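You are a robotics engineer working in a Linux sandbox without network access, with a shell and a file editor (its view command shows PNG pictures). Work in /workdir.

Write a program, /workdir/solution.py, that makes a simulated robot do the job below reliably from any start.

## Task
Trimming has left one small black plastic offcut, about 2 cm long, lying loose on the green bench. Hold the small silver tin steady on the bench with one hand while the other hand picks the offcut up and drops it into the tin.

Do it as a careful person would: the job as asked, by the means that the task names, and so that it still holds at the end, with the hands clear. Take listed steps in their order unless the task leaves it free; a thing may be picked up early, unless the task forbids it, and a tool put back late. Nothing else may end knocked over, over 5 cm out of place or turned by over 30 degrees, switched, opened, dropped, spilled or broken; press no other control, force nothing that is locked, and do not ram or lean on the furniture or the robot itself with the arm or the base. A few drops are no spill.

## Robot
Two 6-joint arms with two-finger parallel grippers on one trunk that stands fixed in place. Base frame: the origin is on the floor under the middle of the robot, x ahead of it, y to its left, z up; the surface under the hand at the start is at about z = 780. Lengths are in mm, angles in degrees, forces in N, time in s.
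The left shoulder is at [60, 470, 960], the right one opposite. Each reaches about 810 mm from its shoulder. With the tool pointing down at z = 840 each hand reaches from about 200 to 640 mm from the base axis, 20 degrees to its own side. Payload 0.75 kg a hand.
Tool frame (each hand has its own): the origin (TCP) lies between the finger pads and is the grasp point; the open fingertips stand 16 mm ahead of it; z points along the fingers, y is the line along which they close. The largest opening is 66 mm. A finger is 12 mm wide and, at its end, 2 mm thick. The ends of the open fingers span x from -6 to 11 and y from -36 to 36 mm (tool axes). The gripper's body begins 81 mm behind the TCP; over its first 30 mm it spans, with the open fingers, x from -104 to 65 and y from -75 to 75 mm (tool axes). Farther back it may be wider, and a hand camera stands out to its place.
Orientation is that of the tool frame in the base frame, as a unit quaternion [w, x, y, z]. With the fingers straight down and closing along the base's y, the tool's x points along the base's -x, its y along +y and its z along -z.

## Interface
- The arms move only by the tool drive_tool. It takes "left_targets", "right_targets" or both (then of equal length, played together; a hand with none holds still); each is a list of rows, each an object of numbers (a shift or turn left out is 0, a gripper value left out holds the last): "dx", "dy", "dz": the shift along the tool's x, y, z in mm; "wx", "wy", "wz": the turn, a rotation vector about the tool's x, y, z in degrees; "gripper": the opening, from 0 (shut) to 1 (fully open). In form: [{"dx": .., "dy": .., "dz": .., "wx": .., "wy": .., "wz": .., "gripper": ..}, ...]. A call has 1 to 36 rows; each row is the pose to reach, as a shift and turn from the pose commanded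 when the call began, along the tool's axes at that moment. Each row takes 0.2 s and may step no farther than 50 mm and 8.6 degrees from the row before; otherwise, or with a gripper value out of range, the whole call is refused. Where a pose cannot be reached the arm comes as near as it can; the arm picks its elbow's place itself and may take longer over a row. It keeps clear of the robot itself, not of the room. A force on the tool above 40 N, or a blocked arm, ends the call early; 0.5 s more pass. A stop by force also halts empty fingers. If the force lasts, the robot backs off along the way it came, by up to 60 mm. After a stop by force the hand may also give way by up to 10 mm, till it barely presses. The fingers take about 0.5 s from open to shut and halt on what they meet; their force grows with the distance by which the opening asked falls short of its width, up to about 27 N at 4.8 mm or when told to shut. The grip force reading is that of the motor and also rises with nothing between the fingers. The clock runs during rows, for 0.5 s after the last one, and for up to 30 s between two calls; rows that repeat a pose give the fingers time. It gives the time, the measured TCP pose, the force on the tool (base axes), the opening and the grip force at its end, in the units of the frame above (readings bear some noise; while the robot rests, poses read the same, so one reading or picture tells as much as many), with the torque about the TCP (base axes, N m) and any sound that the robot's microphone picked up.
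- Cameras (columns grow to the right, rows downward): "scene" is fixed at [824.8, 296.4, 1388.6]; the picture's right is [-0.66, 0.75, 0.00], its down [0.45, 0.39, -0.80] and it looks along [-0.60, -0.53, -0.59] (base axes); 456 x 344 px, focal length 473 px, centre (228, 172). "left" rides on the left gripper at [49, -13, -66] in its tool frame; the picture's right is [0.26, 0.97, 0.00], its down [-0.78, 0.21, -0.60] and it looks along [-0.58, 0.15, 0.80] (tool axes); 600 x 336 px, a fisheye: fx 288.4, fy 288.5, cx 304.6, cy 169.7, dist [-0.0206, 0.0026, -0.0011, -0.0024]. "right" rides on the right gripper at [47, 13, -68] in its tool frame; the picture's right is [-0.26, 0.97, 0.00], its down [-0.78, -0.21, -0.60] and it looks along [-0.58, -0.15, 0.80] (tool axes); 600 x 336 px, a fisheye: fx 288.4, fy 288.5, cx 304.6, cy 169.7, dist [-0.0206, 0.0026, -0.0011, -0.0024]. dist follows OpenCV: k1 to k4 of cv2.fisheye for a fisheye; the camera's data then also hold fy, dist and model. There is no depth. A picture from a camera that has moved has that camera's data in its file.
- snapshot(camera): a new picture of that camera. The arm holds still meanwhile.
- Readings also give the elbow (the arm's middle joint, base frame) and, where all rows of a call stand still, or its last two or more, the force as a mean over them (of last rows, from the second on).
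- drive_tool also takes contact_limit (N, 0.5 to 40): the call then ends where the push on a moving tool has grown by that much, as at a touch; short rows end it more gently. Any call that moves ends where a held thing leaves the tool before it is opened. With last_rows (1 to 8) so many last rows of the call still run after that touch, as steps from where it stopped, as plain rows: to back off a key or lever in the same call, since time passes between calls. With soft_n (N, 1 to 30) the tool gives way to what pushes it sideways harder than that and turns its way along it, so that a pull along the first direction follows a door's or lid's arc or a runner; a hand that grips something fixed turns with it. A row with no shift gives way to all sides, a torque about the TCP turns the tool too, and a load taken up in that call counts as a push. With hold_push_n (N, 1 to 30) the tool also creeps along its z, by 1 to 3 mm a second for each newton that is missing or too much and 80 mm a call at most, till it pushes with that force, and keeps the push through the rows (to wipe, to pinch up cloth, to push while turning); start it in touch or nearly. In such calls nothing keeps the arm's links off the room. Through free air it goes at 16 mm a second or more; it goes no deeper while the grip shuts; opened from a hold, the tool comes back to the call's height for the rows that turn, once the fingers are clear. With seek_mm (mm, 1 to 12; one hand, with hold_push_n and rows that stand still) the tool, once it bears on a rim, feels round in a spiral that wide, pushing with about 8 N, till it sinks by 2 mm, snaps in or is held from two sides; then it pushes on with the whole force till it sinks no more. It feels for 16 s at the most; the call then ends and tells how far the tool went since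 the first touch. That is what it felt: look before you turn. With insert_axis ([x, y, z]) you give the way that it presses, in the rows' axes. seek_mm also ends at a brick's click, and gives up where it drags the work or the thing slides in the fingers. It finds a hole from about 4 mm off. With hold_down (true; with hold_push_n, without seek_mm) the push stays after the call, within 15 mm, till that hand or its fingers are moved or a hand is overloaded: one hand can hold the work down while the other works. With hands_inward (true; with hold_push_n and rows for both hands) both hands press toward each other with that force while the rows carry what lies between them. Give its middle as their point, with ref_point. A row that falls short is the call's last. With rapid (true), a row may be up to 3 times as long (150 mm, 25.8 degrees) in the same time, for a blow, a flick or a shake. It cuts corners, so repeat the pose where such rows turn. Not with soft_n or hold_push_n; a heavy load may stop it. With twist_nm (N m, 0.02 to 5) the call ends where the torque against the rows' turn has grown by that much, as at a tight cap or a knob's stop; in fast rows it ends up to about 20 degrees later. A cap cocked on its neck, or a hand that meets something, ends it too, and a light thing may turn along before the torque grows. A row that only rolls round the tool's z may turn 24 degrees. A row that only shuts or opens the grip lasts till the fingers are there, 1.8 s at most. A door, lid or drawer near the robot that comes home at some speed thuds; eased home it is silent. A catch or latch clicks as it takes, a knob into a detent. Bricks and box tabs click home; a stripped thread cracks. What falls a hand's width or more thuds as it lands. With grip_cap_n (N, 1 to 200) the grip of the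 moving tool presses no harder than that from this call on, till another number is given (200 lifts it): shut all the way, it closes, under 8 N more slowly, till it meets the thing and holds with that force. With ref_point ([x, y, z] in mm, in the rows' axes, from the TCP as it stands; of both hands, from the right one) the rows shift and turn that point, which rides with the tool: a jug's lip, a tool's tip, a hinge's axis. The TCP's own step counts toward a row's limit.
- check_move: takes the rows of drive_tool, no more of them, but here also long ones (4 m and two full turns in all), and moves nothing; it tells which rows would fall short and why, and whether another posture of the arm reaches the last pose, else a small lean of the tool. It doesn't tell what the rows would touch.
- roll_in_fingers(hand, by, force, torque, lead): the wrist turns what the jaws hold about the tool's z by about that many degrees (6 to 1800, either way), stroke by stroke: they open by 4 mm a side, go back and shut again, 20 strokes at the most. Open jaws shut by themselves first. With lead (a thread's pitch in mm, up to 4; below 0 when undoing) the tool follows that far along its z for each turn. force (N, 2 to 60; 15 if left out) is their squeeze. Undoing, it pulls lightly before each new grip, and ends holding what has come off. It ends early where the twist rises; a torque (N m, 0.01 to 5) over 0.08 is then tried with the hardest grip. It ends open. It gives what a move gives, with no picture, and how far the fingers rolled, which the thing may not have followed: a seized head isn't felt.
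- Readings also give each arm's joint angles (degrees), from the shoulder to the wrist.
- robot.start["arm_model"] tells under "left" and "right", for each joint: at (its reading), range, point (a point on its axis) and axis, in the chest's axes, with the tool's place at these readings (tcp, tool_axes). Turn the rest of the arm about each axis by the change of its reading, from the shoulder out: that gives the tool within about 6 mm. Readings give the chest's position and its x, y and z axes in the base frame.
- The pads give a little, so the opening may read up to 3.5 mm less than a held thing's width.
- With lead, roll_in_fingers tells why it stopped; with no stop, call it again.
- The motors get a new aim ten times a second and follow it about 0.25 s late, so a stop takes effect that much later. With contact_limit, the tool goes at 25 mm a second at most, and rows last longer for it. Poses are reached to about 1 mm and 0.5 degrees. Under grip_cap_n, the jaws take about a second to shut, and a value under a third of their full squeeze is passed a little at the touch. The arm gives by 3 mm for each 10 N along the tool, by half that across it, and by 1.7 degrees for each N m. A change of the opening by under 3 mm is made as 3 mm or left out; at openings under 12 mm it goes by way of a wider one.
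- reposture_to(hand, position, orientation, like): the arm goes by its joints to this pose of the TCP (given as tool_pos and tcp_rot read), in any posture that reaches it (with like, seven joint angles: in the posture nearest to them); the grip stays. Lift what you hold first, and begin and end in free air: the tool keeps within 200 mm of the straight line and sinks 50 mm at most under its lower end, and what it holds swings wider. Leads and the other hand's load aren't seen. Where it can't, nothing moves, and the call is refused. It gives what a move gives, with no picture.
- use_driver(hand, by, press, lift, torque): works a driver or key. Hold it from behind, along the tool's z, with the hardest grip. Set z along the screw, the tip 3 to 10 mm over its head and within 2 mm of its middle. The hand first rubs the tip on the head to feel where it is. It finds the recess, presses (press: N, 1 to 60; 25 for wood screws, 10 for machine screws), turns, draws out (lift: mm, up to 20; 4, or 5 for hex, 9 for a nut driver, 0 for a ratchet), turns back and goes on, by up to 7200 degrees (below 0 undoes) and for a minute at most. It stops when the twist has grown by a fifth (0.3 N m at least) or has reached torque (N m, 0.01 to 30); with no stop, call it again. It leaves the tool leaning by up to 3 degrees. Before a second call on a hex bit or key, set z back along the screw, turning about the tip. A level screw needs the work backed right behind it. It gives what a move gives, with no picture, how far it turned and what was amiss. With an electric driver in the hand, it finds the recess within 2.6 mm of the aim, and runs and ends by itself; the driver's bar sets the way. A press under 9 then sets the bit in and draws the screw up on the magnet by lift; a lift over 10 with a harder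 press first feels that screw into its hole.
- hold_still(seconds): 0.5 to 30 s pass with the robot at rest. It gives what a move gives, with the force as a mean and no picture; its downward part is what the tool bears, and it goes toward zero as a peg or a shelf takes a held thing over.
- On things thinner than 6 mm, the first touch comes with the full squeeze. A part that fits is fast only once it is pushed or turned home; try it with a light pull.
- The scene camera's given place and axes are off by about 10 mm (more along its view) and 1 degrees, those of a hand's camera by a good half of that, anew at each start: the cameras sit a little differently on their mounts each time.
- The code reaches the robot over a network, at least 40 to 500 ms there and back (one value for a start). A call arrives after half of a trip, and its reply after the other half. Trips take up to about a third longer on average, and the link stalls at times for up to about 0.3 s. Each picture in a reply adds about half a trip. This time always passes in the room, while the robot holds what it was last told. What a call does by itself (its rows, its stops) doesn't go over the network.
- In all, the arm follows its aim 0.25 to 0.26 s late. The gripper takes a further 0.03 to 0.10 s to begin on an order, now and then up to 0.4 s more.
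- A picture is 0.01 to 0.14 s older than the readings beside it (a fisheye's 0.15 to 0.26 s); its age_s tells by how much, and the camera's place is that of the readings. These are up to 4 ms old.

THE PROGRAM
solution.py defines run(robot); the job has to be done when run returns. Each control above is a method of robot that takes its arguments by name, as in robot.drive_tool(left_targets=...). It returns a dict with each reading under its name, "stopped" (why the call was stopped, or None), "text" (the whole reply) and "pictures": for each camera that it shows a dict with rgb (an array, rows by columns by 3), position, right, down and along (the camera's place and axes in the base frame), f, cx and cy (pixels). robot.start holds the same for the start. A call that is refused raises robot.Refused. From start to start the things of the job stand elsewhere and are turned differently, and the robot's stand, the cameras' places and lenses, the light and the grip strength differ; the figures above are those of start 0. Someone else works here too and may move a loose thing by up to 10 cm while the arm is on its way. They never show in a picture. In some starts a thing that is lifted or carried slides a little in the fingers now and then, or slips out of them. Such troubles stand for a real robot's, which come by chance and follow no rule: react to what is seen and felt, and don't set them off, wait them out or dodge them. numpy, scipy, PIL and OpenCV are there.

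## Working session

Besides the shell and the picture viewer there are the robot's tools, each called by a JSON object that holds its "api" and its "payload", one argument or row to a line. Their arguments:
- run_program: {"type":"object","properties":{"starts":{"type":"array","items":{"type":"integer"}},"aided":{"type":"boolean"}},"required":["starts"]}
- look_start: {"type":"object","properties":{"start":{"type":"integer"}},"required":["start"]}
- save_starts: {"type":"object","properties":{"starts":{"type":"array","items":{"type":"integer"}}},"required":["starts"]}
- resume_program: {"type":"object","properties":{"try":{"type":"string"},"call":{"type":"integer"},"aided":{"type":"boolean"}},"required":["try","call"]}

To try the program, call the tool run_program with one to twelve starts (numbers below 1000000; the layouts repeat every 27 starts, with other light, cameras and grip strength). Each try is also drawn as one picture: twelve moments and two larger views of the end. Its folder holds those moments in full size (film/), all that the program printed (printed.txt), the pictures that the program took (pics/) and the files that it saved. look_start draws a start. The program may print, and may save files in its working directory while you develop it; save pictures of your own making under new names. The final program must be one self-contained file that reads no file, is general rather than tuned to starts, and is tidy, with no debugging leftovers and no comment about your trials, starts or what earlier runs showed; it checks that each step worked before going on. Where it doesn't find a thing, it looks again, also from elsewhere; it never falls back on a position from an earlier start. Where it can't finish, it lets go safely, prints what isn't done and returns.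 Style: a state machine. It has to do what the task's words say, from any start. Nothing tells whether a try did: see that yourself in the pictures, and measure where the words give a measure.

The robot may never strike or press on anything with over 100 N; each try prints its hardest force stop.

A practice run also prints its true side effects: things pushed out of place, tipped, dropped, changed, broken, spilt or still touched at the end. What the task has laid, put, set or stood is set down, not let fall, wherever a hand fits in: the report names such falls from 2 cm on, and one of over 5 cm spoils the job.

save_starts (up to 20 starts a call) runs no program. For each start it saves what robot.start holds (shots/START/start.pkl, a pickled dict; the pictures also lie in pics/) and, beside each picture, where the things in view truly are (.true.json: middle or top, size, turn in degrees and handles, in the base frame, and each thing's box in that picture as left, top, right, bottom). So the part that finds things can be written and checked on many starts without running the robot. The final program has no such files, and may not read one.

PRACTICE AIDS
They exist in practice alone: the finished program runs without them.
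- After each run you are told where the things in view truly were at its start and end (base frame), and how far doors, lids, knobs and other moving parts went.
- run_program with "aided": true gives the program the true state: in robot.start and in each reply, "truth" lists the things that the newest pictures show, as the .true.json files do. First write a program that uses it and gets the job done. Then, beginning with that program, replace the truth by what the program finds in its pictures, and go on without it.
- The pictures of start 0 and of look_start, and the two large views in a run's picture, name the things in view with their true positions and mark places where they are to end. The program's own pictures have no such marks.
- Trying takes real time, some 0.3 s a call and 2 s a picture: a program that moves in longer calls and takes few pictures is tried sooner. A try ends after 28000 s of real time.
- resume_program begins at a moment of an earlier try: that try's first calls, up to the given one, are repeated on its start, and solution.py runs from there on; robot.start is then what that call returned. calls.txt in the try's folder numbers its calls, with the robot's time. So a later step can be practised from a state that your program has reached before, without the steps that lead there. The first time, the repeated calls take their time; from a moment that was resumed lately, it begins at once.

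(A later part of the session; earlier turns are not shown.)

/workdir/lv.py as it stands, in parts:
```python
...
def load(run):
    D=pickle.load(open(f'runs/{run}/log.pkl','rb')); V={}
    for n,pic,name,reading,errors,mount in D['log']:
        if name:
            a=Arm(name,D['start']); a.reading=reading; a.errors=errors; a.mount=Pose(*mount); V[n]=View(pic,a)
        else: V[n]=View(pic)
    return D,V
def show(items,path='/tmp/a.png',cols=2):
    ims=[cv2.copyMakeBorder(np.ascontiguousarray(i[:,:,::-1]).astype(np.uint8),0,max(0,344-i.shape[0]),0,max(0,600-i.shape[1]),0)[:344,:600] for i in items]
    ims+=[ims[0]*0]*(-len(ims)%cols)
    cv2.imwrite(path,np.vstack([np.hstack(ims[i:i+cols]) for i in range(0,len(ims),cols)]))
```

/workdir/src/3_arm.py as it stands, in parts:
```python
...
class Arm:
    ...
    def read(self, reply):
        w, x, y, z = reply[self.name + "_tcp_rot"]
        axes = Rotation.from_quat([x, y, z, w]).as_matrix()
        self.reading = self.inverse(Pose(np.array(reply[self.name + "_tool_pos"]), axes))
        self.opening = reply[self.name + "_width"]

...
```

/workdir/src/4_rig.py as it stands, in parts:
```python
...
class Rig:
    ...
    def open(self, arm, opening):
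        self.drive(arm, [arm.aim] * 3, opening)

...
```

```bash
cd /workdir && cat src/5_plan.py src/6_job.py src/9_debug.py build.sh rs.sh lv.py
```

```text
# ---------------------------------------------------------------- planning

HOLD_OPENING, DROP_OPENING = 30.0, 18.0
HOLD_HOVER, PICK_HOVER, DROP_HOVER_Z = 50.0, 65.0, CLUTTER_Z + 22.0

Option = namedtuple("Option", "grasp cost balls")
Plan = namedtuple("Plan", "cost holder picker hold pick drop")


class Grasp(namedtuple("Grasp", "place z yaw lean opening cost")):
    """Where the fingertips go and how the hand stands, relative to a thing."""

    def pose(self, thing):
        tip = at_height(on_thing(thing, self.place), self.z)
        return with_tip_at(tip, facing(thing.yaw + self.yaw, self.lean))


def holds():
    """Pinches of the tin's walls, with the hand leaning along the wall."""
    for quarter, side, lean in product(range(4), (-1, 1), (-30, -20, -10, 0, 12, 24, 34, 42)):
        along, across = np.roll(TIN_HALF, quarter)
        back, front = along - 26 - 0.25 * max(lean, 0), along - 26 - 0.25 * max(-lean, 0)
        for place in (-back, (front - back) / 2, front):
            local = turn("z", 90 * quarter)[:2, :2] @ [place, side * (across - 1.3)]
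            cost = 0.25 * abs(lean) + 1.5 * max(lean - 26, 0) + 0.1 * abs(place)
            yield Grasp(local, RIM_Z - 17, 90 * quarter, lean, HOLD_OPENING, cost)


def picks():
    """Grasps of the offcut: best squarely across it, else askew or by its ends."""
    kinds = [(0, 20, 0), (15, 22, 8), (-15, 22, 8), (30, 25, 25), (-30, 25, 25), (90, 34, 40)]
    for end, (skew, opening, cost), lean in product((0, 180), kinds, (-20, -10, 0, 10, 20, 30)):
        z = BENCH_Z + TIP_HALF_WIDTH * np.sin(np.radians(abs(lean)))
        yield Grasp(np.zeros(2), z, end + skew, lean, opening, cost + 0.03 * lean ** 2)


def drops():
    """Places for letting go in the tin: best just over its floor, else at its rim."""
    places = product((-32.0, -16.0, 0.0, 16.0, 32.0), (-17.0, 0.0, 17.0))
    for place, yaw, lean in product(places, range(0, 360, 30), (-20, 0, 20, 34, 46, 56)):
        for z, cost in ((BENCH_Z + 18, 0), (RIM_Z - 4, 15), (RIM_Z + 7, 30)):
            yield Grasp(np.array(place), z, yaw, lean, DROP_OPENING,
                        cost + 0.005 * lean ** 2 + 0.15 * np.linalg.norm(place))


def penalty(gap, wanted, least):
    return np.where(gap < least, np.inf, np.maximum(wanted - gap, 0))


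def low_gap(balls, height, distances):
    """How far those balls that reach below a height stay from what a distance function marks."""
    over = np.maximum(balls[:, 2] - height, 0)
    low = over < balls[:, 3]
    return np.min(distances(balls[low, :2]) - np.sqrt(balls[low, 3] ** 2 - over[low] ** 2), initial=100.0)


class Planner:
    """Chooses the hold, the pick and the drop together, so that the hands keep apart."""

    def __init__(self, tin, offcut, clutter):
        self.tin, self.offcut, self.clutter = tin, offcut, clutter

    def option(self, arm, grasp, poses, tin_cost):
        if not arm.reaches(*poses):
            return None
        balls = np.vstack([arm.balls(pose, grasp.opening) for pose in poses])
        _, stand, tall = room_gaps(balls)
        cost = (grasp.cost + arm.strain(poses[0]) + tin_cost(balls) + penalty(stand, 20, 5) + penalty(tall, 0, -70)
                + 2 * penalty(low_gap(balls, CLUTTER_Z, self.clutter), 12, -16))
        return Option(grasp, float(cost), balls) if np.isfinite(cost) else None

    def hold(self, arm, grasp):
        def tin_cost(balls):
            return penalty(low_gap(balls[BODY], RIM_Z + 4, lambda xy: outside_tin(self.tin, xy)), 10, 3)

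        pose = grasp.pose(self.tin)
        return self.option(arm, grasp, [pose, shifted(pose, HOLD_HOVER * UP)], tin_cost)

    def pick(self, arm, grasp):
        def tin_cost(balls):
            return 2 * penalty(low_gap(balls, RIM_Z + 4, lambda xy: outside_tin(self.tin, xy)), 12, -3)

        pose = grasp.pose(self.offcut)
        return self.option(arm, grasp, [backed_off(pose, share * PICK_HOVER) for share in (0, 0.4, 1)], tin_cost)

    def drop(self, arm, grasp):
        def tin_cost(balls):
            walls = low_gap(balls, RIM_Z + 2, lambda xy: np.abs(outside_tin(self.tin, xy)))
            return 2 * penalty(walls, 12, 6)

        pose = grasp.pose(self.tin)
        return self.option(arm, grasp, [pose, shifted(pose, (DROP_HOVER_Z - grasp.z) * UP)], tin_cost)

    def plan(self, holder, picker, hold=None, pick=None):
        """The cheapest plan for these roles, keeping a hold or a pick that is already made."""
        def options(rate, arm, grasps):
            return [option for option in (rate(arm, grasp) for grasp in grasps) if option]

        def costs(held, others):
            gaps = ball_gaps(held.balls, np.vstack([option.balls for option in others])).min(0)
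            return [option.cost for option in others] + 1.5 * penalty(gaps.reshape(len(others), -1).min(1), 36, 12)

        if hold:
            holding = [Option(hold, 0.0, holder.balls(holder.pose, holder.opening))]
        else:
            holding = [option._replace(balls=holder.balls(option.grasp.pose(self.tin), 0.0))
                       for option in options(self.hold, holder, holds())]
        picking = [Option(pick, 0.0, picker.balls(picker.rest, 0.0))] if pick else options(self.pick, picker, picks())
        dropping = options(self.drop, picker, drops())
        if not (holding and picking and dropping):
            return None
        rolls = np.array([picker.inverse(option.grasp.pose(self.tin))[5] for option in dropping])
        plans = []
        for held in holding:
            pick_costs = costs(held, picking)
            pick = picking[pick_costs.argmin()].grasp
            drop_costs = costs(held, dropping) + 0.05 * np.abs(rolls - picker.inverse(pick.pose(self.offcut))[5])
            plans.append(Plan(held.cost + pick_costs.min() + drop_costs.min(), holder, picker,
                              held.grasp, pick, dropping[drop_costs.argmin()].grasp))
        best = min(plans, key=lambda plan: plan.cost)
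        return best if np.isfinite(best.cost) else None


# ---------------------------------------------------------------- the job

class Job:
    """The state machine. Each state does one step, checks it and returns the next state."""

    MOST_TROUBLES = 5
    CALIBRATION_LOOKS = ((290.0, 0.0, 0.0), (220.0, 20.0, 70.0), (220.0, 20.0, -70.0))  # distance, lean, roll
    HOLD_FORCE, PICK_FORCE = 15.0, 12.0

    def __init__(self, robot):
        self.rig = Rig(robot)
        self.arms = self.rig.arms
        self.uncalibrated = list(self.arms)
        self.views, self.sightings = [], []
        self.fresh = [View(robot.start["pictures"]["scene"])]  # views since things last changed
        self.tin = self.offcut = self.plan = None
        self.holding = self.carrying = self.hold_was_kept = False

    def run(self):
        state, troubles = self.find_tin, 0
        while state:
            try:
                state = state()
            except (Trouble, self.rig.robot.Refused) as trouble:
                print(f"{state.__name__}: {trouble}")
                troubles += 1
                state = self.recover if troubles < self.MOST_TROUBLES else self.give_up

    # States

    def find_tin(self):
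        for view in self.search(self.tin):
            guess = guess_tin(view)
            if guess.score > 0.8:
                self.tin = aligned(guess, self.sightings[-1].guess) if self.sightings else guess
                return self.measure
        raise Trouble("the tin was not found")

    def measure(self):
        """Find the tin's exact place and, the first time, the arms' errors with it."""
        if not self.uncalibrated:
            self.look_into_tin()
        while self.uncalibrated:
            arm = self.uncalibrated[0]
            if sum(self.sight(arm, *look) is not None for look in self.CALIBRATION_LOOKS) < 2:
                raise Trouble(f"the {arm.name} hand did not get two good looks at the tin")
            self.uncalibrated.remove(arm)
        return self.make_plan if self.carrying else self.find_offcut

    def find_offcut(self):
        rejected = []
        for view in self.search(self.offcut):
            seen = [thing for each in self.fresh for thing in find_offcuts(each, self.tin) if thing.score > 0.35]
            seen.sort(key=lambda thing: -sum(other.score for other in seen if agree(thing, other, 35)))
            for thing in seen:
                if any(agree(thing, other, 25) for other in rejected):
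                    continue
                if outside_tin(self.tin, thing.xy) < 0:
                    return self.check
                found = self.inspect(thing)
                if found:
                    self.offcut = found
                    return self.make_plan
                rejected.append(thing)
        raise Trouble("the offcut was not found")

    def make_plan(self):
        planner = Planner(self.tin, self.offcut, clutter_distances(self.views[-12:], self.tin, self.offcut))
        if self.holding or self.carrying:
            old = self.plan
            plans = [planner.plan(old.holder, old.picker, self.holding and old.hold, self.carrying and old.pick)]
        else:
            plans = [planner.plan(arm, self.rig.other(arm)) for arm in self.arms]
        if not any(plans):
            raise Trouble("the hands have no room to hold the tin and reach the offcut")
        self.plan = min(filter(None, plans), key=lambda plan: plan.cost)
        return self.hold_tin if not self.holding else self.drop if self.carrying else self.pick

    def hold_tin(self):
        rig, arm, grasp, planned = self.rig, self.plan.holder, self.plan.hold, self.tin
        rig.park(self.plan.picker)
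        rig.travel(arm, shifted(grasp.pose(planned), HOLD_HOVER * UP), FULL_OPENING)
        if not (self.take_sighting(self.snap(arm), self.tin, 8.0, 2) and agree(self.tin, planned, 10, 6)):
            raise Trouble("the tin is no longer where it was")
        rig.open(arm, grasp.opening)
        rig.settle(arm, grasp.pose(self.tin), 1.5)
        rig.shut(arm, self.HOLD_FORCE)
        rig.line(arm, shifted(arm.pose, -3 * UP), learn=False)
        if not self.tin_is_held():
            raise Trouble("the fingers did not take the tin's wall")
        self.holding, self.hold_was_kept = True, False
        return self.drop if self.carrying else self.pick

    def pick(self):
        rig, arm, grasp, planned = self.rig, self.plan.picker, self.plan.pick, self.offcut
        rig.travel(arm, backed_off(grasp.pose(planned), PICK_HOVER), grasp.opening)
        seen = self.offcut_near(self.snap(arm), planned, 130)
        if seen is None:
            raise Trouble("the offcut is no longer where it was")
        self.offcut = aligned(seen, planned)
        if not agree(seen, planned, 10, 15):
            return self.make_plan
        goal = grasp.pose(self.offcut)
        rig.line(arm, backed_off(goal, PICK_HOVER / 2), 10.0)
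        rig.settle(arm, shifted(goal, 10 * UP), 1.5)
        rig.touch_down(arm, goal)
        rig.shut(arm, self.PICK_FORCE)
        self.fresh = []
        if not self.grips_offcut():
            raise Trouble("the fingers missed the offcut")
        self.carrying = True
        rig.line(arm, backed_off(goal, PICK_HOVER), 10.0)
        return self.drop

    def drop(self):
        rig, arm, grasp = self.rig, self.plan.picker, self.plan.drop
        goal = grasp.pose(self.tin)
        self.check_grips()
        rig.travel(arm, shifted(goal, (DROP_HOVER_Z - grasp.z) * UP))
        self.check_grips()
        rig.settle(arm, goal, 3.0)
        self.check_grips()
        rig.open(arm, max(grasp.opening, arm.opening + 8))
        self.carrying = False
        rig.park(arm)
        return self.check

    def check(self):
        """Let go of the tin and see that the offcut lies in it."""
        self.let_go()
        self.fresh = []
        for roll in (0.0, 70.0, -70.0):
            view = self.look_into_tin(roll)
            if any(outside_tin(self.tin, thing.xy) < -2 for thing in find_offcuts(view, self.tin)):
                return self.finish
        raise Trouble("the offcut is not in the tin")

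    def finish(self):
        for arm in self.arms:
            self.rig.park(arm)
        print("Done: the offcut is in the tin.")

    def recover(self):
        """Get the hands out of harm's way. A good hold on the tin outlasts one trouble."""
        self.fresh = []
        self.carrying = self.carrying and self.grips_offcut()
        if self.holding and self.tin_is_held() and not self.hold_was_kept:
            self.hold_was_kept = True
            self.rig.rise(self.plan.picker)
            return self.make_plan if self.carrying else self.find_offcut
        self.let_go()
        return self.find_tin

    def give_up(self):
        for step in (self.put_back, self.let_go):
            try:
                step()
            except (Trouble, self.rig.robot.Refused) as trouble:
                print(f"{step.__name__}: {trouble}")
        print("Not done: the offcut has not been seen in the tin.")

    # Looking

    def free_arms(self, xy):
        """The arms with empty hands, the handiest for a place first."""
        free = [arm for arm in self.arms if not (self.holding and arm is self.plan.holder)
                and not (self.carrying and arm is self.plan.picker)]
        return sorted(free, key=lambda arm: np.linalg.norm(arm.shoulder[:2] - xy) + 120 * arm.parked)

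    def snap(self, arm=None):
        view = self.rig.snap(arm)
        self.fresh.append(view)
        if arm:
            self.views.append(view)
            if arm.wide_open and arm.mount_fit < 0.9:
                arm.finger_pictures.append(view.picture)
                mount, fit = fit_mount(arm.finger_pictures, arm.given_mount, FULL_OPENING)
                if fit > arm.mount_fit:
                    arm.mount, arm.mount_fit = mount, fit
        return view

    def look(self, arm, target, distance, lean=0.0, roll=0.0):
        """A picture of a point from this hand, or None where it can't get there."""
        other = self.rig.other(arm)
        if not (self.holding and other is self.plan.holder):
            self.rig.park(other)
        pose = self.rig.viewpoint(arm, target, distance, lean, roll)
        if pose is None:
            return None
        self.rig.travel(arm, pose, FULL_OPENING)
        return self.snap(arm)

    def search(self, last_seen=None):
        """Views to look for a thing in: those at hand, then new ones from farther and farther afield."""
        if self.fresh:
            yield self.fresh[-1]
        places = [last_seen.xy] if last_seen else []
        for xy in places + [None] + list(product((310.0, 520.0), (0.0, -270.0, 270.0))):
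            if xy is None:
                yield self.snap()
                continue
            for arm in self.free_arms(xy):
                view = self.look(arm, at_height(xy, BENCH_Z), 340.0)
                if view:
                    yield view
                    break

    def take_sighting(self, view, guess, reach=13.0, walls=3):
        """Measure the tin in a view, and the arms with it; tells whether the view fitted."""
        sighting = sight_tin(view, aligned(guess, self.tin), reach, walls)
        if sighting is None:
            return False
        before = [arm.errors for arm in self.arms]
        sightings = self.sightings[:6] + self.sightings[6:][-4:] + [sighting]
        tin = calibrate(self.arms, sightings)
        if tin.score > 3.5:
            for arm, errors in zip(self.arms, before):
                arm.errors = errors
            return False
        self.tin, self.sightings = tin, sightings
        return True

    def sight(self, arm, distance, lean, roll):
        """A view that measures the tin; the hand aims anew if the tin is off to one side."""
        for _ in range(2):
            view = self.look(arm, at_height(self.tin.xy, RIM_Z), distance, lean, roll)
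            if view is None:
                return None
            guess = guess_tin(view, self.tin.xy)
            if guess.score > 0.75 and self.take_sighting(view, guess):
                return view
            if guess.score < 0.5 or agree(guess, self.tin, 15):
                return None
            self.tin = aligned(guess, self.tin)
        return None

    def look_into_tin(self, roll=0.0):
        for arm in self.free_arms(self.tin.xy):
            view = self.sight(arm, 240.0, -20.0, roll)
            if view:
                return view
        raise Trouble("the tin is not where it was seen")

    def offcut_near(self, view, expected, distance):
        near = [thing for thing in find_offcuts(view, self.tin) if agree(thing, expected, distance)]
        return near[0] if near and near[0].score > 0.5 else None

    def inspect(self, thing):
        """The offcut as a close look shows it, if that is what the thing is."""
        for arm in self.free_arms(thing.xy):
            view = self.look(arm, at_height(thing.xy, OFFCUT_Z), 210.0)
            if view:
                return self.offcut_near(view, thing, 130)
        return None

    # Gripping

    def tin_is_held(self):
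        return 0.8 < self.plan.holder.opening < 5.0

    def grips_offcut(self):
        return 1.5 < self.plan.picker.opening < self.plan.pick.opening - 8

    def check_grips(self):
        if not self.grips_offcut():
            raise Trouble("the offcut slipped out of the fingers")
        if not self.tin_is_held():
            raise Trouble("the hold on the tin was lost")

    def let_go(self):
        """Open all fingers but those that carry the offcut, and lift both hands clear."""
        self.holding = False
        for arm in self.arms:
            if arm.opening < 10 and not (self.carrying and arm is self.plan.picker):
                self.rig.open(arm, HOLD_OPENING)
            self.rig.rise(arm)

    def put_back(self):
        if self.carrying:
            arm, goal = self.plan.picker, self.plan.pick.pose(self.offcut)
            self.rig.travel(arm, backed_off(goal, PICK_HOVER))
            self.rig.settle(arm, shifted(goal, 3 * UP), 3.0)
            self.rig.open(arm, self.plan.pick.opening)


def run(robot):
    Job(robot).run()


# ======== development harness (not part of the final file)
import pickle, time as _time
np.set_printoptions(precision=1, suppress=True, linewidth=220)
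LOG = []
TRUTH = {}
def _wrap(cls, name, after):
    f = getattr(cls, name)
    def g(self, *a, **k):
        r = f(self, *a, **k)
        after(self, r, *a, **k)
        return r
    g.__name__ = name
    setattr(cls, name, g)
def _state(name):
    f = getattr(Job, name)
    def g(self):
        print('==', name, 't', TRUTH.get('t'), 'call', TRUTH.get('n'))
        return f(self)
    g.__name__ = name
    setattr(Job, name, g)
for _n in 'find_tin measure find_offcut make_plan hold_tin pick drop check finish recover give_up'.split(): _state(_n)
def _tr(n):
    t = TRUTH.get(n)
    return '' if t is None else f"truth {t['centre']} {t['yaw']}"
_wrap(Rig, 'line', lambda s, r, arm, goal, *a, **k: print(f'   line {arm.name[0]} tip', tip_of(goal), 'miss', r, 'rot', spin_between(goal.axes, arm.pose.axes), 'F', TRUTH[arm.name + '_force'], 'lag', arm.lag[:, 1:3].ravel()))
_wrap(Rig, 'travel', lambda s, r, arm, goal, *a, **k: print(f'   travel {arm.name[0]}', goal.p, 'miss', arm.pose.p - goal.p, 'q', arm.joints.round(), 'gaps', s.gaps(arm, arm.pose).round()))
_wrap(Rig, 'shut', lambda s, r, arm, *a: print(f'   shut {arm.name[0]} width', arm.opening, 'tip', tip_of(arm.pose), 'F', TRUTH[arm.name + '_force']))
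_wrap(Rig, 'snap', lambda s, r, arm=None: LOG.append((TRUTH['n'], r.picture, arm and arm.name, r.reading, arm and arm.errors, arm and tuple(arm.mount))))
_wrap(Job, 'take_sighting', lambda s, r, view, guess, *a: print('   sighting', TRUTH['n'], r, 'guess %.2f' % guess.score, 'walls', len(s.sightings[-1].rays) // 2 if r else '-', s.tin.xy, '%.1f' % s.tin.yaw, 'misfit %.1f' % s.tin.score, _tr('offcut tin'), view.arm.errors, 'mount %.2f' % view.arm.mount_fit))
_wrap(Job, 'offcut_near', lambda s, r, *a: print('   offcut', TRUTH['n'], r and (r.xy, round(r.yaw), round(r.score, 2)), _tr('plastic offcut')))
_wrap(Planner, 'plan', lambda s, r, h, *a: print('   plan', h.name, r and (round(r.cost), r.hold[:4], r.pick[2:4], r.drop[:4])))
_wrap(Job, 'check_grips', lambda s, r: print('   grips', [a.opening for a in s.arms], TRUTH.get('offcut tin'), TRUTH.get('plastic offcut')))
DRIVES = []
_drive = Rig.drive
def drive(self, arm, aims, *a, **k):
    before = (arm.name, arm.aim, arm.reading, np.array(aims))
    try: _drive(self, arm, aims, *a, **k)
    finally: DRIVES.append(before + (arm.reading, TRUTH['n'], np.array(tip_of(arm.pose))))
Rig.drive = drive
class _Spy:
    def __init__(s, robot):
        s._r = robot; s.start = robot.start; s.Refused = robot.Refused; TRUTH['n'] = 0; s._see(robot.start)
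    def _see(s, r):
        for t in r.get('truth') or []: TRUTH[t['name']] = t
        for k in ('t', 'left_force', 'right_force'):
            if k in r: TRUTH[k] = r[k]
        for l in r.get('text', '').split('\n'):
            if r is not s.start and any(w in l for w in ('short', 'sound', 'hear', 'thud', 'clear', 'slid', 'left the')): print('   !!', l[:250])
    def __getattr__(s, n):
        def f(**k):
            r = getattr(s._r, n)(**k); TRUTH['n'] += 1; s._see(r); return r
        return f
def run(robot):
    job = Job(_Spy(robot))
    try:
        job.run()
    finally:
        print('end t', TRUTH.get('t'), 'calls', TRUTH['n'], 'cpu %.0f' % _time.process_time())
        pickle.dump(dict(start=robot.start, log=LOG, drives=DRIVES, tin=job.tin and tuple(job.tin), offcut=job.offcut and tuple(job.offcut)), open('log.pkl', 'wb'))
#!/bin/bash
cd /workdir
if [ "$1" = final ]; then cat src/[1-6]_*.py > solution.py; else cat src/[1-6]_*.py src/9_debug.py > solution.py; fi
python -c "import ast;ast.parse(open('solution.py').read())" && wc -l solution.py
#!/bin/bash
for d in runs/$1*; do echo "### $d"; grep -E '^[a-z_]+: |^Done|^Not|!!|plan |False|offcut [0-9]+ None|shut|^end|Error|Trace' $d/printed.txt | cut -c1-210; done
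import pickle,sys
exec(''.join(open(f'src/{f}.py').read() for f in ('1_head','2_see','3_arm','4_rig','5_plan')))
np.set_printoptions(precision=1,suppress=True,linewidth=200)
def load(run):
    D=pickle.load(open(f'runs/{run}/log.pkl','rb')); V={}
    for n,pic,name,reading,errors,mount in D['log']:
        if name:
            a=Arm(name,D['start']); a.reading=reading; a.errors=errors; a.mount=Pose(*mount); V[n]=View(pic,a)
        else: V[n]=View(pic)
    return D,V
def show(items,path='/tmp/a.png',cols=2):
    ims=[cv2.copyMakeBorder(np.ascontiguousarray(i[:,:,::-1]).astype(np.uint8),0,max(0,344-i.shape[0]),0,max(0,600-i.shape[1]),0)[:344,:600] for i in items]
    ims+=[ims[0]*0]*(-len(ims)%cols)
    cv2.imwrite(path,np.vstack([np.hstack(ims[i:i+cols]) for i in range(0,len(ims),cols)]))
```

```bash
cd /workdir && cut -c1-260 runs/010_start3/printed.txt | sed -n 1,70p; echo; cut -c1-300 runs/010_start3/calls.txt | sed -n 1,40p; ls runs/010_start3
```

```text
== find_tin t 0.0 call 0
== measure t 0.0 call 0
   travel r [ 250. -330. 1020.] miss [-1.8 -0.9  4.3] q [  36.  103. -109.    0.   82.    6.] gaps [187. 184. 351. 366.]
   travel l [ 336.2  119.9 1015.8] miss [-0.2  1.6 -2.2] q [-52.  62. -64.   0.  87.   0.] gaps [177. 214. 282. 294.]
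   sighting 3 True guess 1.00 walls 4 [354.3  76.9] 105.8 misfit 0.4 truth [354.0, 80.0, 797.0] 13.0 [ 0.1  0.2  0.2 -2.9 -0.3 -0.   0.1 -0.  -0. ] mount 1.00
   travel l [345.7 143.  938.5] miss [-0.3  0.7  1.3] q [-48.  72. -97.  -2.  46.  76.] gaps [ 93. 164. 298. 338.]
   sighting 5 True guess 1.00 walls 4 [351.   71.5] 103.2 misfit 0.6 truth [354.0, 80.0, 797.0] 13.0 [ 0.1  0.1  0.1 -3.5 -0.7  2.6  0.1  0.1  0. ] mount 1.00
   travel l [290.4  99.1 938.5] miss [-0.9  2.1 -1.9] q [-59.  72. -97.   3.  46. -77.] gaps [ 90. 135. 324. 312.]
   sighting 8 True guess 1.00 walls 4 [350.1  72.3] 103.3 misfit 0.5 truth [354.0, 80.0, 797.0] 13.0 [ 0.2  0.3 -0.  -3.5 -0.6  2.8  0.   0.1  0.1] mount 1.00
   travel l [ 250.  330. 1020.] miss [-3.8  0.2  2.7] q [ -37.  103. -110.   -0.   82.   -7.] gaps [186. 182. 354. 505.]
   travel r [ 305.1  -11.9 1001.3] miss [ 1.2 -1.3 -0.9] q [ 62.  53. -54.  -0.  79.  -0.] gaps [163. 184. 322. 188.]
   sighting 11 True guess 0.99 walls 4 [352.6  75.2] 103.5 misfit 0.5 truth [354.0, 80.0, 797.0] 13.0 [-0.4  0.3 -0.4 -0.1  0.8 -1.3 -0.  -0.  -0. ] mount 1.00
   travel r [296.   39.9 937.8] miss [ 0.5 -0.6 -1.1] q [ 66.  49. -61.  -2.  58.  74.] gaps [ 90. 145. 310. 181.]
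   sighting 13 True guess 1.00 walls 4 [351.5  75.2] 103.0 misfit 0.4 truth [354.0, 80.0, 797.0] 13.0 [-0.3  0.7 -1.1  0.1  0.5 -0.7  0.3 -0.3 -0. ] mount 1.00
   travel r [353.5   8.5 937.8] miss [ 1.1  1.7 -0.2] q [ 58.  49. -61.   2.  57. -74.] gaps [ 90. 173. 288. 203.]
   sighting 16 True guess 1.00 walls 4 [351.8  75.5] 103.0 misfit 0.5 truth [354.0, 80.0, 797.0] 13.0 [-0.3  0.7 -1.2  0.   0.4 -0.8  0.2 -0.3 -0. ] mount 1.00
== find_offcut t 33.3 call 16
   travel r [ 492.7 -104.6  902.1] miss [-0.3 -1.7 -1.6] q [ 40.  39. -50.  -0.  70.  -0.] gaps [ 64. 283. 128. 350.]
   offcut 18 (array([512.5, -65.7]), 92, np.float64(0.99)) truth [516.0, -60.0, 783.0] -87.0
== make_plan t 38.0 call 18
   plan left (59, (array([ 58.4, -11.2]), 797.0, 270, -30), (180, -10), (array([-16.,  17.]), 810.0, 270, 34))
   plan right None
== hold_tin t 38.0 call 18
   travel r [ 250. -330. 1020.] miss [-0.5 -1.7  2.5] q [  36.  102. -109.    0.   82.    6.] gaps [186. 183. 350. 507.]
   travel l [360.7 137.5 859.5] miss [ 0.3  1.8 -0.6] q [-38.  40. -65. -23.  86. -44.] gaps [ 26. 176. 188. 378.]
   sighting 21 True guess 0.52 walls 4 [350.2  79.6] 102.5 misfit 0.7 truth [381.0, 133.0, 797.0] 12.0 [-0.6  0.7 -0.5 -3.5 -0.7  2.7  0.1  0.2  0. ] mount 1.00
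   line l tip [348.5 139.1 797. ] miss [-2.  -3.2 18.4] rot [ 0.8  0.7 -0.4] F [5.6, -2.2, 29.6] lag [ 1.7  0.7 -1.3 -0.2]
hold_tin: stopped in row 4 (left hand): the force on the tool passed its limit at 41 N (the readings are from after the stop); the commanded pose is now the measured one
== recover t 51.7 call 24
   line l tip [347.7 135.6 835.9] miss [-1.3  0.8 -1.8] rot [-0.4  0.4  0. ] F [-0.2, 0.5, -8.6] lag [ 1.7  0.7 -1.5 -0.2]
== find_tin t 52.9 call 25
   travel l [ 302.6  143.7 1028.1] miss [1.7 0.2 1.4] q [-53.  70. -73.   0.  86.   1.] gaps [193. 208. 317. 307.]
== measure t 56.2 call 27
   travel l [393.5 138.6 974.5] miss [ 0.4  3.1 -7.5] q [-45.  38. -38.   1. 112.  -0.] gaps [132. 229. 195. 317.]
   sighting 29 True guess 0.93 walls 4 [385.6 145. ] 102.1 misfit 0.8 truth [393.0, 155.0, 797.0] 12.0 [-0.5  0.5 -0.3 -3.6 -0.7  3.1 -0.   0.2  0. ] mount 1.00
== find_offcut t 58.9 call 29
   travel l [459.5 -15.  892. ] miss [  0.3   3.7 -15.7] q [-50.  30. -39.   1.  62.  -0.] gaps [ 39. 233. 183. 258.]
   offcut 31 (array([506.1, -77.5]), 95, np.float64(0.98)) truth [516.0, -60.0, 783.0] -87.0
== make_plan t 62.2 call 31
   plan left (55, (array([ 58.4, -11.2]), 797.0, 270, -30), (0, 10), (array([-16.,  17.]), 810.0, 330, 34))
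   plan right None
== hold_tin t 62.2 call 31
   travel l [395.5 206.8 859.5] miss [ 0.2  2.4 -2.1] q [-29.  42. -69. -19.  87. -36.] gaps [ 24. 211. 154. 447.]
   sighting 33 True guess 0.79 walls 3 [386.2 144.4] 101.8 misfit 0.6 truth [393.0, 155.0, 797.0] 12.0 [-0.4  0.6 -0.5 -3.6 -0.9  3.3 -0.1  0.2  0. ] mount 1.00
   line l tip [385.2 203.9 797. ] miss [-2.7  1.4 -5.4] rot [-0.3  0.1  0.8] F [-3.9, 3.7, 11.1] lag [ 1.4  0.2 -1.5 -0.3]
   line l tip [385.2 203.9 797. ] miss [-0.   0.5  0. ] rot [-0.2 -0.1  0.1] F [5.0, -3.6, -6.2] lag [ 1.4  0.2 -1.6 -0.3]
   shut l width 2.2 tip [385.8 204.8 797.4] F [-3.3, 2.2, -0.4]
   line l tip [385.8 204.8 794.4] miss [0.4 0.3 2.6] rot [0.3 0.  0.2] F [-8.2, 5.8, 16.1] lag [ 1.4  0.2 -1.6 -0.3]
== pick t 76.1 call 38
   travel r [507.1 -88.1 861.8] miss [-0.1  4.7 -7.2] q [ 38.  25. -33.   9.  78. -59.] gaps [ 17. 244. 109. 149.]
   offcut 40 (array([513.8, -61.4]), 92, np.float64(0.94)) truth [516.0, -60.0, 783.0] -87.0
== make_plan t 79.4 call 40
   plan left (52, (array([ 58.4, -11.2]), 797.0, 270, -30), (0, 20), (array([-16.,  17.]), 810.0, 330, 34))
== pick t 79.4 call 40
   travel r [514.7 -85.8 859.5] miss [ -1.1   2.4 -12.1] q [ 35.  28. -42.  18.  68. -63.] gaps [ 10. 258. 103. 171.]
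   offcut 42 (array([513.3, -62.2]), 92, np.float64(0.96)) truth [516.0, -60.0, 783.0] -87.0
   line r tip [513.8 -73.3 812.3] miss [-4.3  1.2 -9.5] rot [-1.5  0.7  0.3] F [-17.8, -14.6, 2.6] lag [-0.5  1.5 -1.7 -0.1]
   line r tip [513.3 -62.2 791.7] miss [5.  4.2 5.2] rot [ 0.6 -0.8 -0.5] F [-20.5, -16.9, 3.2] lag [-0.9  1.8 -1.8  1.1]
   line r tip [513.3 -62.2 791.7] miss [ 1.5  2.  -1.8] rot [ 0.4 -0.   0.2] F [12.5, 9.1, -0.5] lag [-1.   2.2 -2.2  1.2]
   line r tip [513.3 -62.2 791.7] miss [-4.9 -1.1 -4.9] rot [-1.2  0.5  0.1] F [14.1, 12.1, -3.2] lag [-1.   2.2 -2.5  1.2]
   line r tip [513.3 -62.2 791.7] miss [-2.4 -0.8 -4.5] rot [-0.7  0.3 -0.2] F [8.2, 6.3, -4.1] lag [-1.1  2.2 -2.8  1.2]
   line r tip [513.3 -62.2 778.7] miss [0.3 0.2 2.9] rot [ 0.2 -0.1 -0.4] F [-18.5, -13.4, 6.1] lag [-1.1  2.2 -2.8  1.2]
   line r tip [513.3 -62.2 775.7] miss [3.4 2.5 6.2] rot [ 0.8 -0.5 -0.4] F [-20.7, -14.3, 4.0] lag [-1.1  2.2 -2.8  1.2]
   shut r width 4.4 tip [518.2 -59.  781.9] F [-19.8, -14.5, 2.7]
   line r tip [514.2 -84.4 842.8] miss [-1.6 -0.7 -6.9] rot [-0.6  0.4 -0.3] F [23.4, 17.1, -5.0] lag [-1.2  2.2 -3.3  1.2]
== drop t 94.6 call 51
   grips [2.2, 4.4] {'name': 'offcut tin', 'centre': [396.0, 157.0, 797.0], 'size': [90.0, 120.0, 35.0], 'yaw': 12.0, 'tilt': 0, 'foot_top_z': [780.0, 815.0]} {'name': 'plastic offcut', 'centre': [515.0, -85.0, 837.0], 'size': [19.0, 6.0, 5.0], 'yaw': -87.0, '
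   travel r [370.9 119.3 857.7] miss [ 3.5 -0.   4. ] q [ 60.  29. -45.   9.  40. -17.] gaps [ 25. 143. 263.  49.]
   grips [2.2, 4.4] {'name': 'offcut tin', 'centre': [396.0, 157.0, 797.0], 'size': [90.0, 120.0, 35.0], 'yaw': 12.0, 'tilt': 0, 'foot_top_z': [780.0, 815.0]} {'name': 'plastic offcut', 'centre': [378.0, 125.0, 846.0], 'size': [19.0, 6.0, 5.0], 'yaw': -108.0, 
   line r tip [372.9 125.3 810. ] miss [ 2.5 -0.5  6. ] rot [ 0.4 -0.7 -0.1] F [3.1, 4.3, 5.6] lag [-0.6  1.7 -3.2  1.1]

1 3.5 s drive_tool
2 5.9 s drive_tool
3 6.0 s snapshot
4 9.9 s drive_tool
5 10.0 s snapshot
6 15.4 s drive_tool
7 16.6 s drive_tool
8 16.6 s snapshot
9 19.8 s drive_tool
10 22.8 s drive_tool
11 22.9 s snapshot
12 26.9 s drive_tool
13 27.0 s snapshot
14 32.1 s drive_tool
15 33.3 s drive_tool
16 33.4 s snapshot
17 38.0 s drive_tool
18 38.1 s snapshot
19 43.5 s drive_tool
20 46.4 s drive_tool
21 46.4 s snapshot
22 48.1 s drive_tool
23 50.3 s drive_tool
24 51.7 s drive_tool
25 52.9 s drive_tool
26 56.2 s drive_tool
27 56.2 s snapshot
28 58.9 s drive_tool
29 59.0 s snapshot
30 62.2 s drive_tool
31 62.2 s snapshot
32 67.3 s drive_tool
33 67.3 s snapshot
34 69.2 s drive_tool
35 71.4 s drive_tool
36 72.3 s drive_tool
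37 75.1 s drive_tool
38 76.1 s drive_tool
39 79.4 s drive_tool
40 79.5 s snapshot
calls.txt
film
film.png
log.pkl
pics
printed.txt
solution.py
```

```bash
cd /workdir && ls runs/010_start3/pics | head -50; python - <<'E'
exec(open('lv.py').read())
D,V=load('010_start3')
print(sorted(V))
for n in (21,33): print(n, {k:v for k,v in V[n].picture.items() if k!='rgb'})
show([V[n].rgb for n in (18,21,27,33)])
E
```

```text
000_left.json
000_left.png
000_right.json
000_right.png
000_scene.json
000_scene.png
004_left.json
004_left.png
006_left.json
006_left.png
010_left.json
010_left.png
014_right.json
014_right.png
016_right.json
016_right.png
020_right.json
020_right.png
023_right.json
023_right.png
027_left.json
027_left.png
035_left.json
035_left.png
037_left.json
037_left.png
040_left.json
040_left.png
043_left.json
043_left.png
052_right.json
052_right.png
054_right.json
054_right.png
078_left.json
078_left.png
[3, 5, 8, 11, 13, 16, 18, 21, 27, 29, 31, 33, 40, 42, 61]
21 {'position': array([356.7, 127.4, 933. ]), 'right': array([-0.4,  0.9,  0.2]), 'down': array([0.9, 0.4, 0.2]), 'along': array([ 0.1,  0.2, -1. ]), 'f': 288.4, 'cx': 304.6, 'cy': 169.7, 'fy': 288.5, 'dist': array([-0.,  0., -0., -0.]), 'model': 'fisheye', 'age_s': 0.21}
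33 {'position': array([395.3, 203.6, 932.9]), 'right': array([-0.4,  0.9,  0.2]), 'down': array([0.9, 0.4, 0.2]), 'along': array([ 0.1,  0.3, -1. ]), 'f': 288.4, 'cx': 304.6, 'cy': 169.7, 'fy': 288.5, 'dist': array([-0.,  0., -0., -0.]), 'model': 'fisheye', 'age_s': 0.215}
```

View /tmp/a.png

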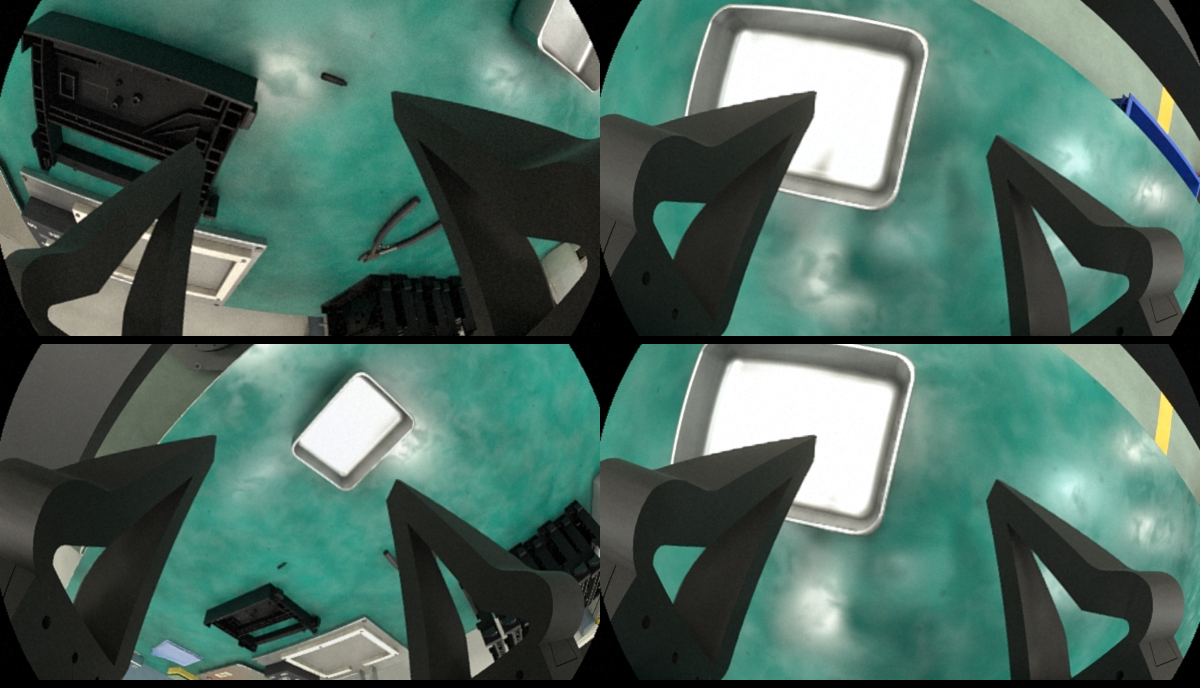

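```bash
cd /workdir && grep -l contact_limit runs/*/solution.py; ls runs; python - <<'E'
exec(open('lv.py').read())
np.set_printoptions(precision=2,suppress=True,linewidth=220)
D,V=load('010_start3')
for name,aim0,r0,aims,r1,n,tip in D['drives']:
    if name=='right':
        path=np.vstack([aim0,aims]); d=np.diff(path,axis=0)
        last=np.array([next((x for x in d[::-1,j] if abs(x)>0.02),0) for j in range(6)])
        print(n,'q',r1[:5].round(0),'aimmove',(aims[-1]-aim0)[:5],'moved',(r1-r0)[:5],'err',(r1-aims[-1])[:6],'rows',len(aims))
E
```

```text
runs/003_start5/solution.py
runs/004_start5/solution.py
003_start5
004_start5
005_start11
005_start47
005_start5
006_start18
006_start24
006_start3
006_start5
007_start5
008_start5
009_start0
009_start10
009_start13
009_start20
009_start23
009_start4
010_start1
010_start11
010_start12
010_start14
010_start15
010_start17
010_start2
010_start3
010_start6
010_start7
010_start8
010_start9
1 q [  36.  103. -109.    0.   82.] aimmove [-15.28  39.31 -39.53   0.15  -2.08] moved [-15.35  38.99 -39.08   0.44  -1.75] err [-0.07 -0.32  0.45  0.29  0.33  0.05] rows 8
10 q [ 62.  53. -54.  -0.  79.] aimmove [ 25.73 -50.86  56.12  -0.16  -3.44] moved [ 25.66 -50.07  55.47  -0.68  -3.32] err [-0.24  0.53 -0.27 -0.12  0.39  0.06] rows 12
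12 q [ 66.  49. -61.  -2.  57.] aimmove [  4.16  -4.13  -7.96  -1.45 -22.21] moved [  4.32  -4.23  -7.    -1.68 -22.07] err [-0.08  0.43  0.69 -0.34  0.53 -0.15] rows 13
15 q [ 58.  48. -60.   1.  57.] aimmove [-7.99 -0.29  1.31  3.1   0.  ] moved [-7.77 -0.36  0.66  3.33 -0.32] err [ 0.14  0.36  0.03 -0.11  0.21  0.27] rows 23
17 q [ 40.  38. -48.  -0.  70.] aimmove [-17.86  -9.76  11.9   -1.68  12.89] moved [-17.98  -9.78  11.84  -1.48  13.02] err [ 0.03  0.34 -0.02  0.09  0.34 -0.18] rows 16
19 q [  36.  102. -108.    0.   82.] aimmove [ -3.77  64.37 -60.18   0.    12.89] moved [ -4.22  63.45 -59.85   0.36  12.16] err [-0.42 -0.58  0.31  0.45 -0.4  -0.86] rows 13
39 q [ 38.  25. -33.   9.  77.] aimmove [  1.38 -75.64  73.46   8.78  -6.65] moved [  1.98 -76.52  75.45   8.41  -4.89] err [ 0.15 -1.42  2.25  0.09  1.35  0.52] rows 13
41 q [ 35.  28. -42.  18.  67.] aimmove [-3.28  5.27 -9.03  9.59 -9.83] moved [-3.13  3.04 -8.9   9.57 -9.85] err [ 0.3  -3.65  2.39  0.07  1.33  0.49] rows 3
43 q [ 36.  25. -42.  18.  64.] aimmove [ 1.19 -5.59  0.69  0.23 -2.92] moved [ 0.99 -2.9   0.16  0.17 -2.64] err [ 0.1  -0.96  1.87  0.01  1.6   0.48] rows 4
44 q [ 37.  23. -39.  19.  62.] aimmove [ 0.76 -2.18  2.99 -0.2  -2.17] moved [ 0.63 -2.23  2.85  0.22 -2.19] err [-0.03 -1.01  1.73  0.43  1.58 -0.33] rows 3
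45 q [ 37.  23. -40.  18.  62.] aimmove [ 0.05  1.27 -1.81 -0.23 -0.24] moved [ 0.22  0.01 -1.21 -0.54 -0.62] err [ 0.14 -2.27  2.33  0.13  1.19  0.18] rows 3
46 q [ 37.  23. -41.  19.  63.] aimmove [-0.2   0.36 -0.42  0.36  1.55] moved [-0.04  0.04 -0.57  0.36  1.18] err [ 0.29 -2.58  2.19  0.13  0.82  0.45] rows 2
47 q [ 37.  23. -41.  19.  62.] aimmove [-0.08  0.32  0.   -0.21 -1.44] moved [-0.08  0.    0.01 -0.02 -0.53] err [ 0.28 -2.9   2.2   0.33  1.73  0.04] rows 2
48 q [ 37.  23. -41.  19.  60.] aimmove [ 0.   -2.52 -0.37  0.34 -1.67] moved [ 0.   -0.32 -0.59  0.09 -1.82] err [ 0.28 -0.7   1.97  0.08  1.58  0.15] rows 4
49 q [ 37.  23. -40.  19.  60.] aimmove [ 0.   -0.27  0.97  0.06 -0.32] moved [-0.   -0.37  0.68  0.06 -0.4 ] err [ 0.28 -0.8   1.68  0.08  1.49 -0.05] rows 3
50 q [ 37.  22. -40.  18.  60.] aimmove [0. 0. 0. 0. 0.] moved [ 0.06 -0.25  0.51 -0.28  0.01] err [ 0.34 -1.05  2.19 -0.21  1.5   0.4 ] rows 6
51 q [ 35.  30. -44.  18.  66.] aimmove [-1.91 10.1  -4.05 -0.69  6.66] moved [-1.95  7.67 -4.05 -0.16  5.9 ] err [ 0.3  -3.47  2.2   0.33  0.73 -0.07] rows 8
52 q [ 60.  29. -45.   9.  40.] aimmove [ 25.82  -3.66  -0.79  -8.46 -26.93] moved [ 25.48  -1.11  -0.75  -8.92 -26.36] err [-0.04 -0.92  2.24 -0.13  1.31 -0.1 ] rows 9
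53 q [ 60.  27. -47.  10.  35.] aimmove [-0.03 -2.62 -1.32  1.07 -3.87] moved [ 0.02 -2.1  -1.99  1.16 -4.11] err [ 0.01 -0.41  1.57 -0.04  1.07 -0.04] rows 6
54 q [ 60.  26. -47.  11.  36.] aimmove [ 0.12 -0.59  1.13  0.12  1.04] moved [ 0.   -0.45 -0.04  0.57  0.23] err [-0.11 -0.26  0.41  0.4   0.27 -0.77] rows 2
55 q [ 60.  26. -47.  11.  36.] aimmove [0. 0. 0. 0. 0.] moved [-0.25 -0.04  0.16 -0.38  0.16] err [-0.36 -0.3   0.57  0.02  0.43 -0.76] rows 3
56 q [ 60.  28. -45.   9.  39.] aimmove [ 0.    4.95  0.97 -1.05  3.1 ] moved [ 0.32  1.88  1.47 -1.14  3.46] err [-0.04 -3.37  1.07 -0.08  0.78 -0.39] rows 4
57 q [  36.  103. -110.    0.   80.] aimmove [-24.07  73.3  -64.71  -9.74  42.25] moved [-24.28  74.84 -64.95  -9.26  40.77] err [-0.25 -1.83  0.83  0.4  -0.69 -1.1 ] rows 17
```

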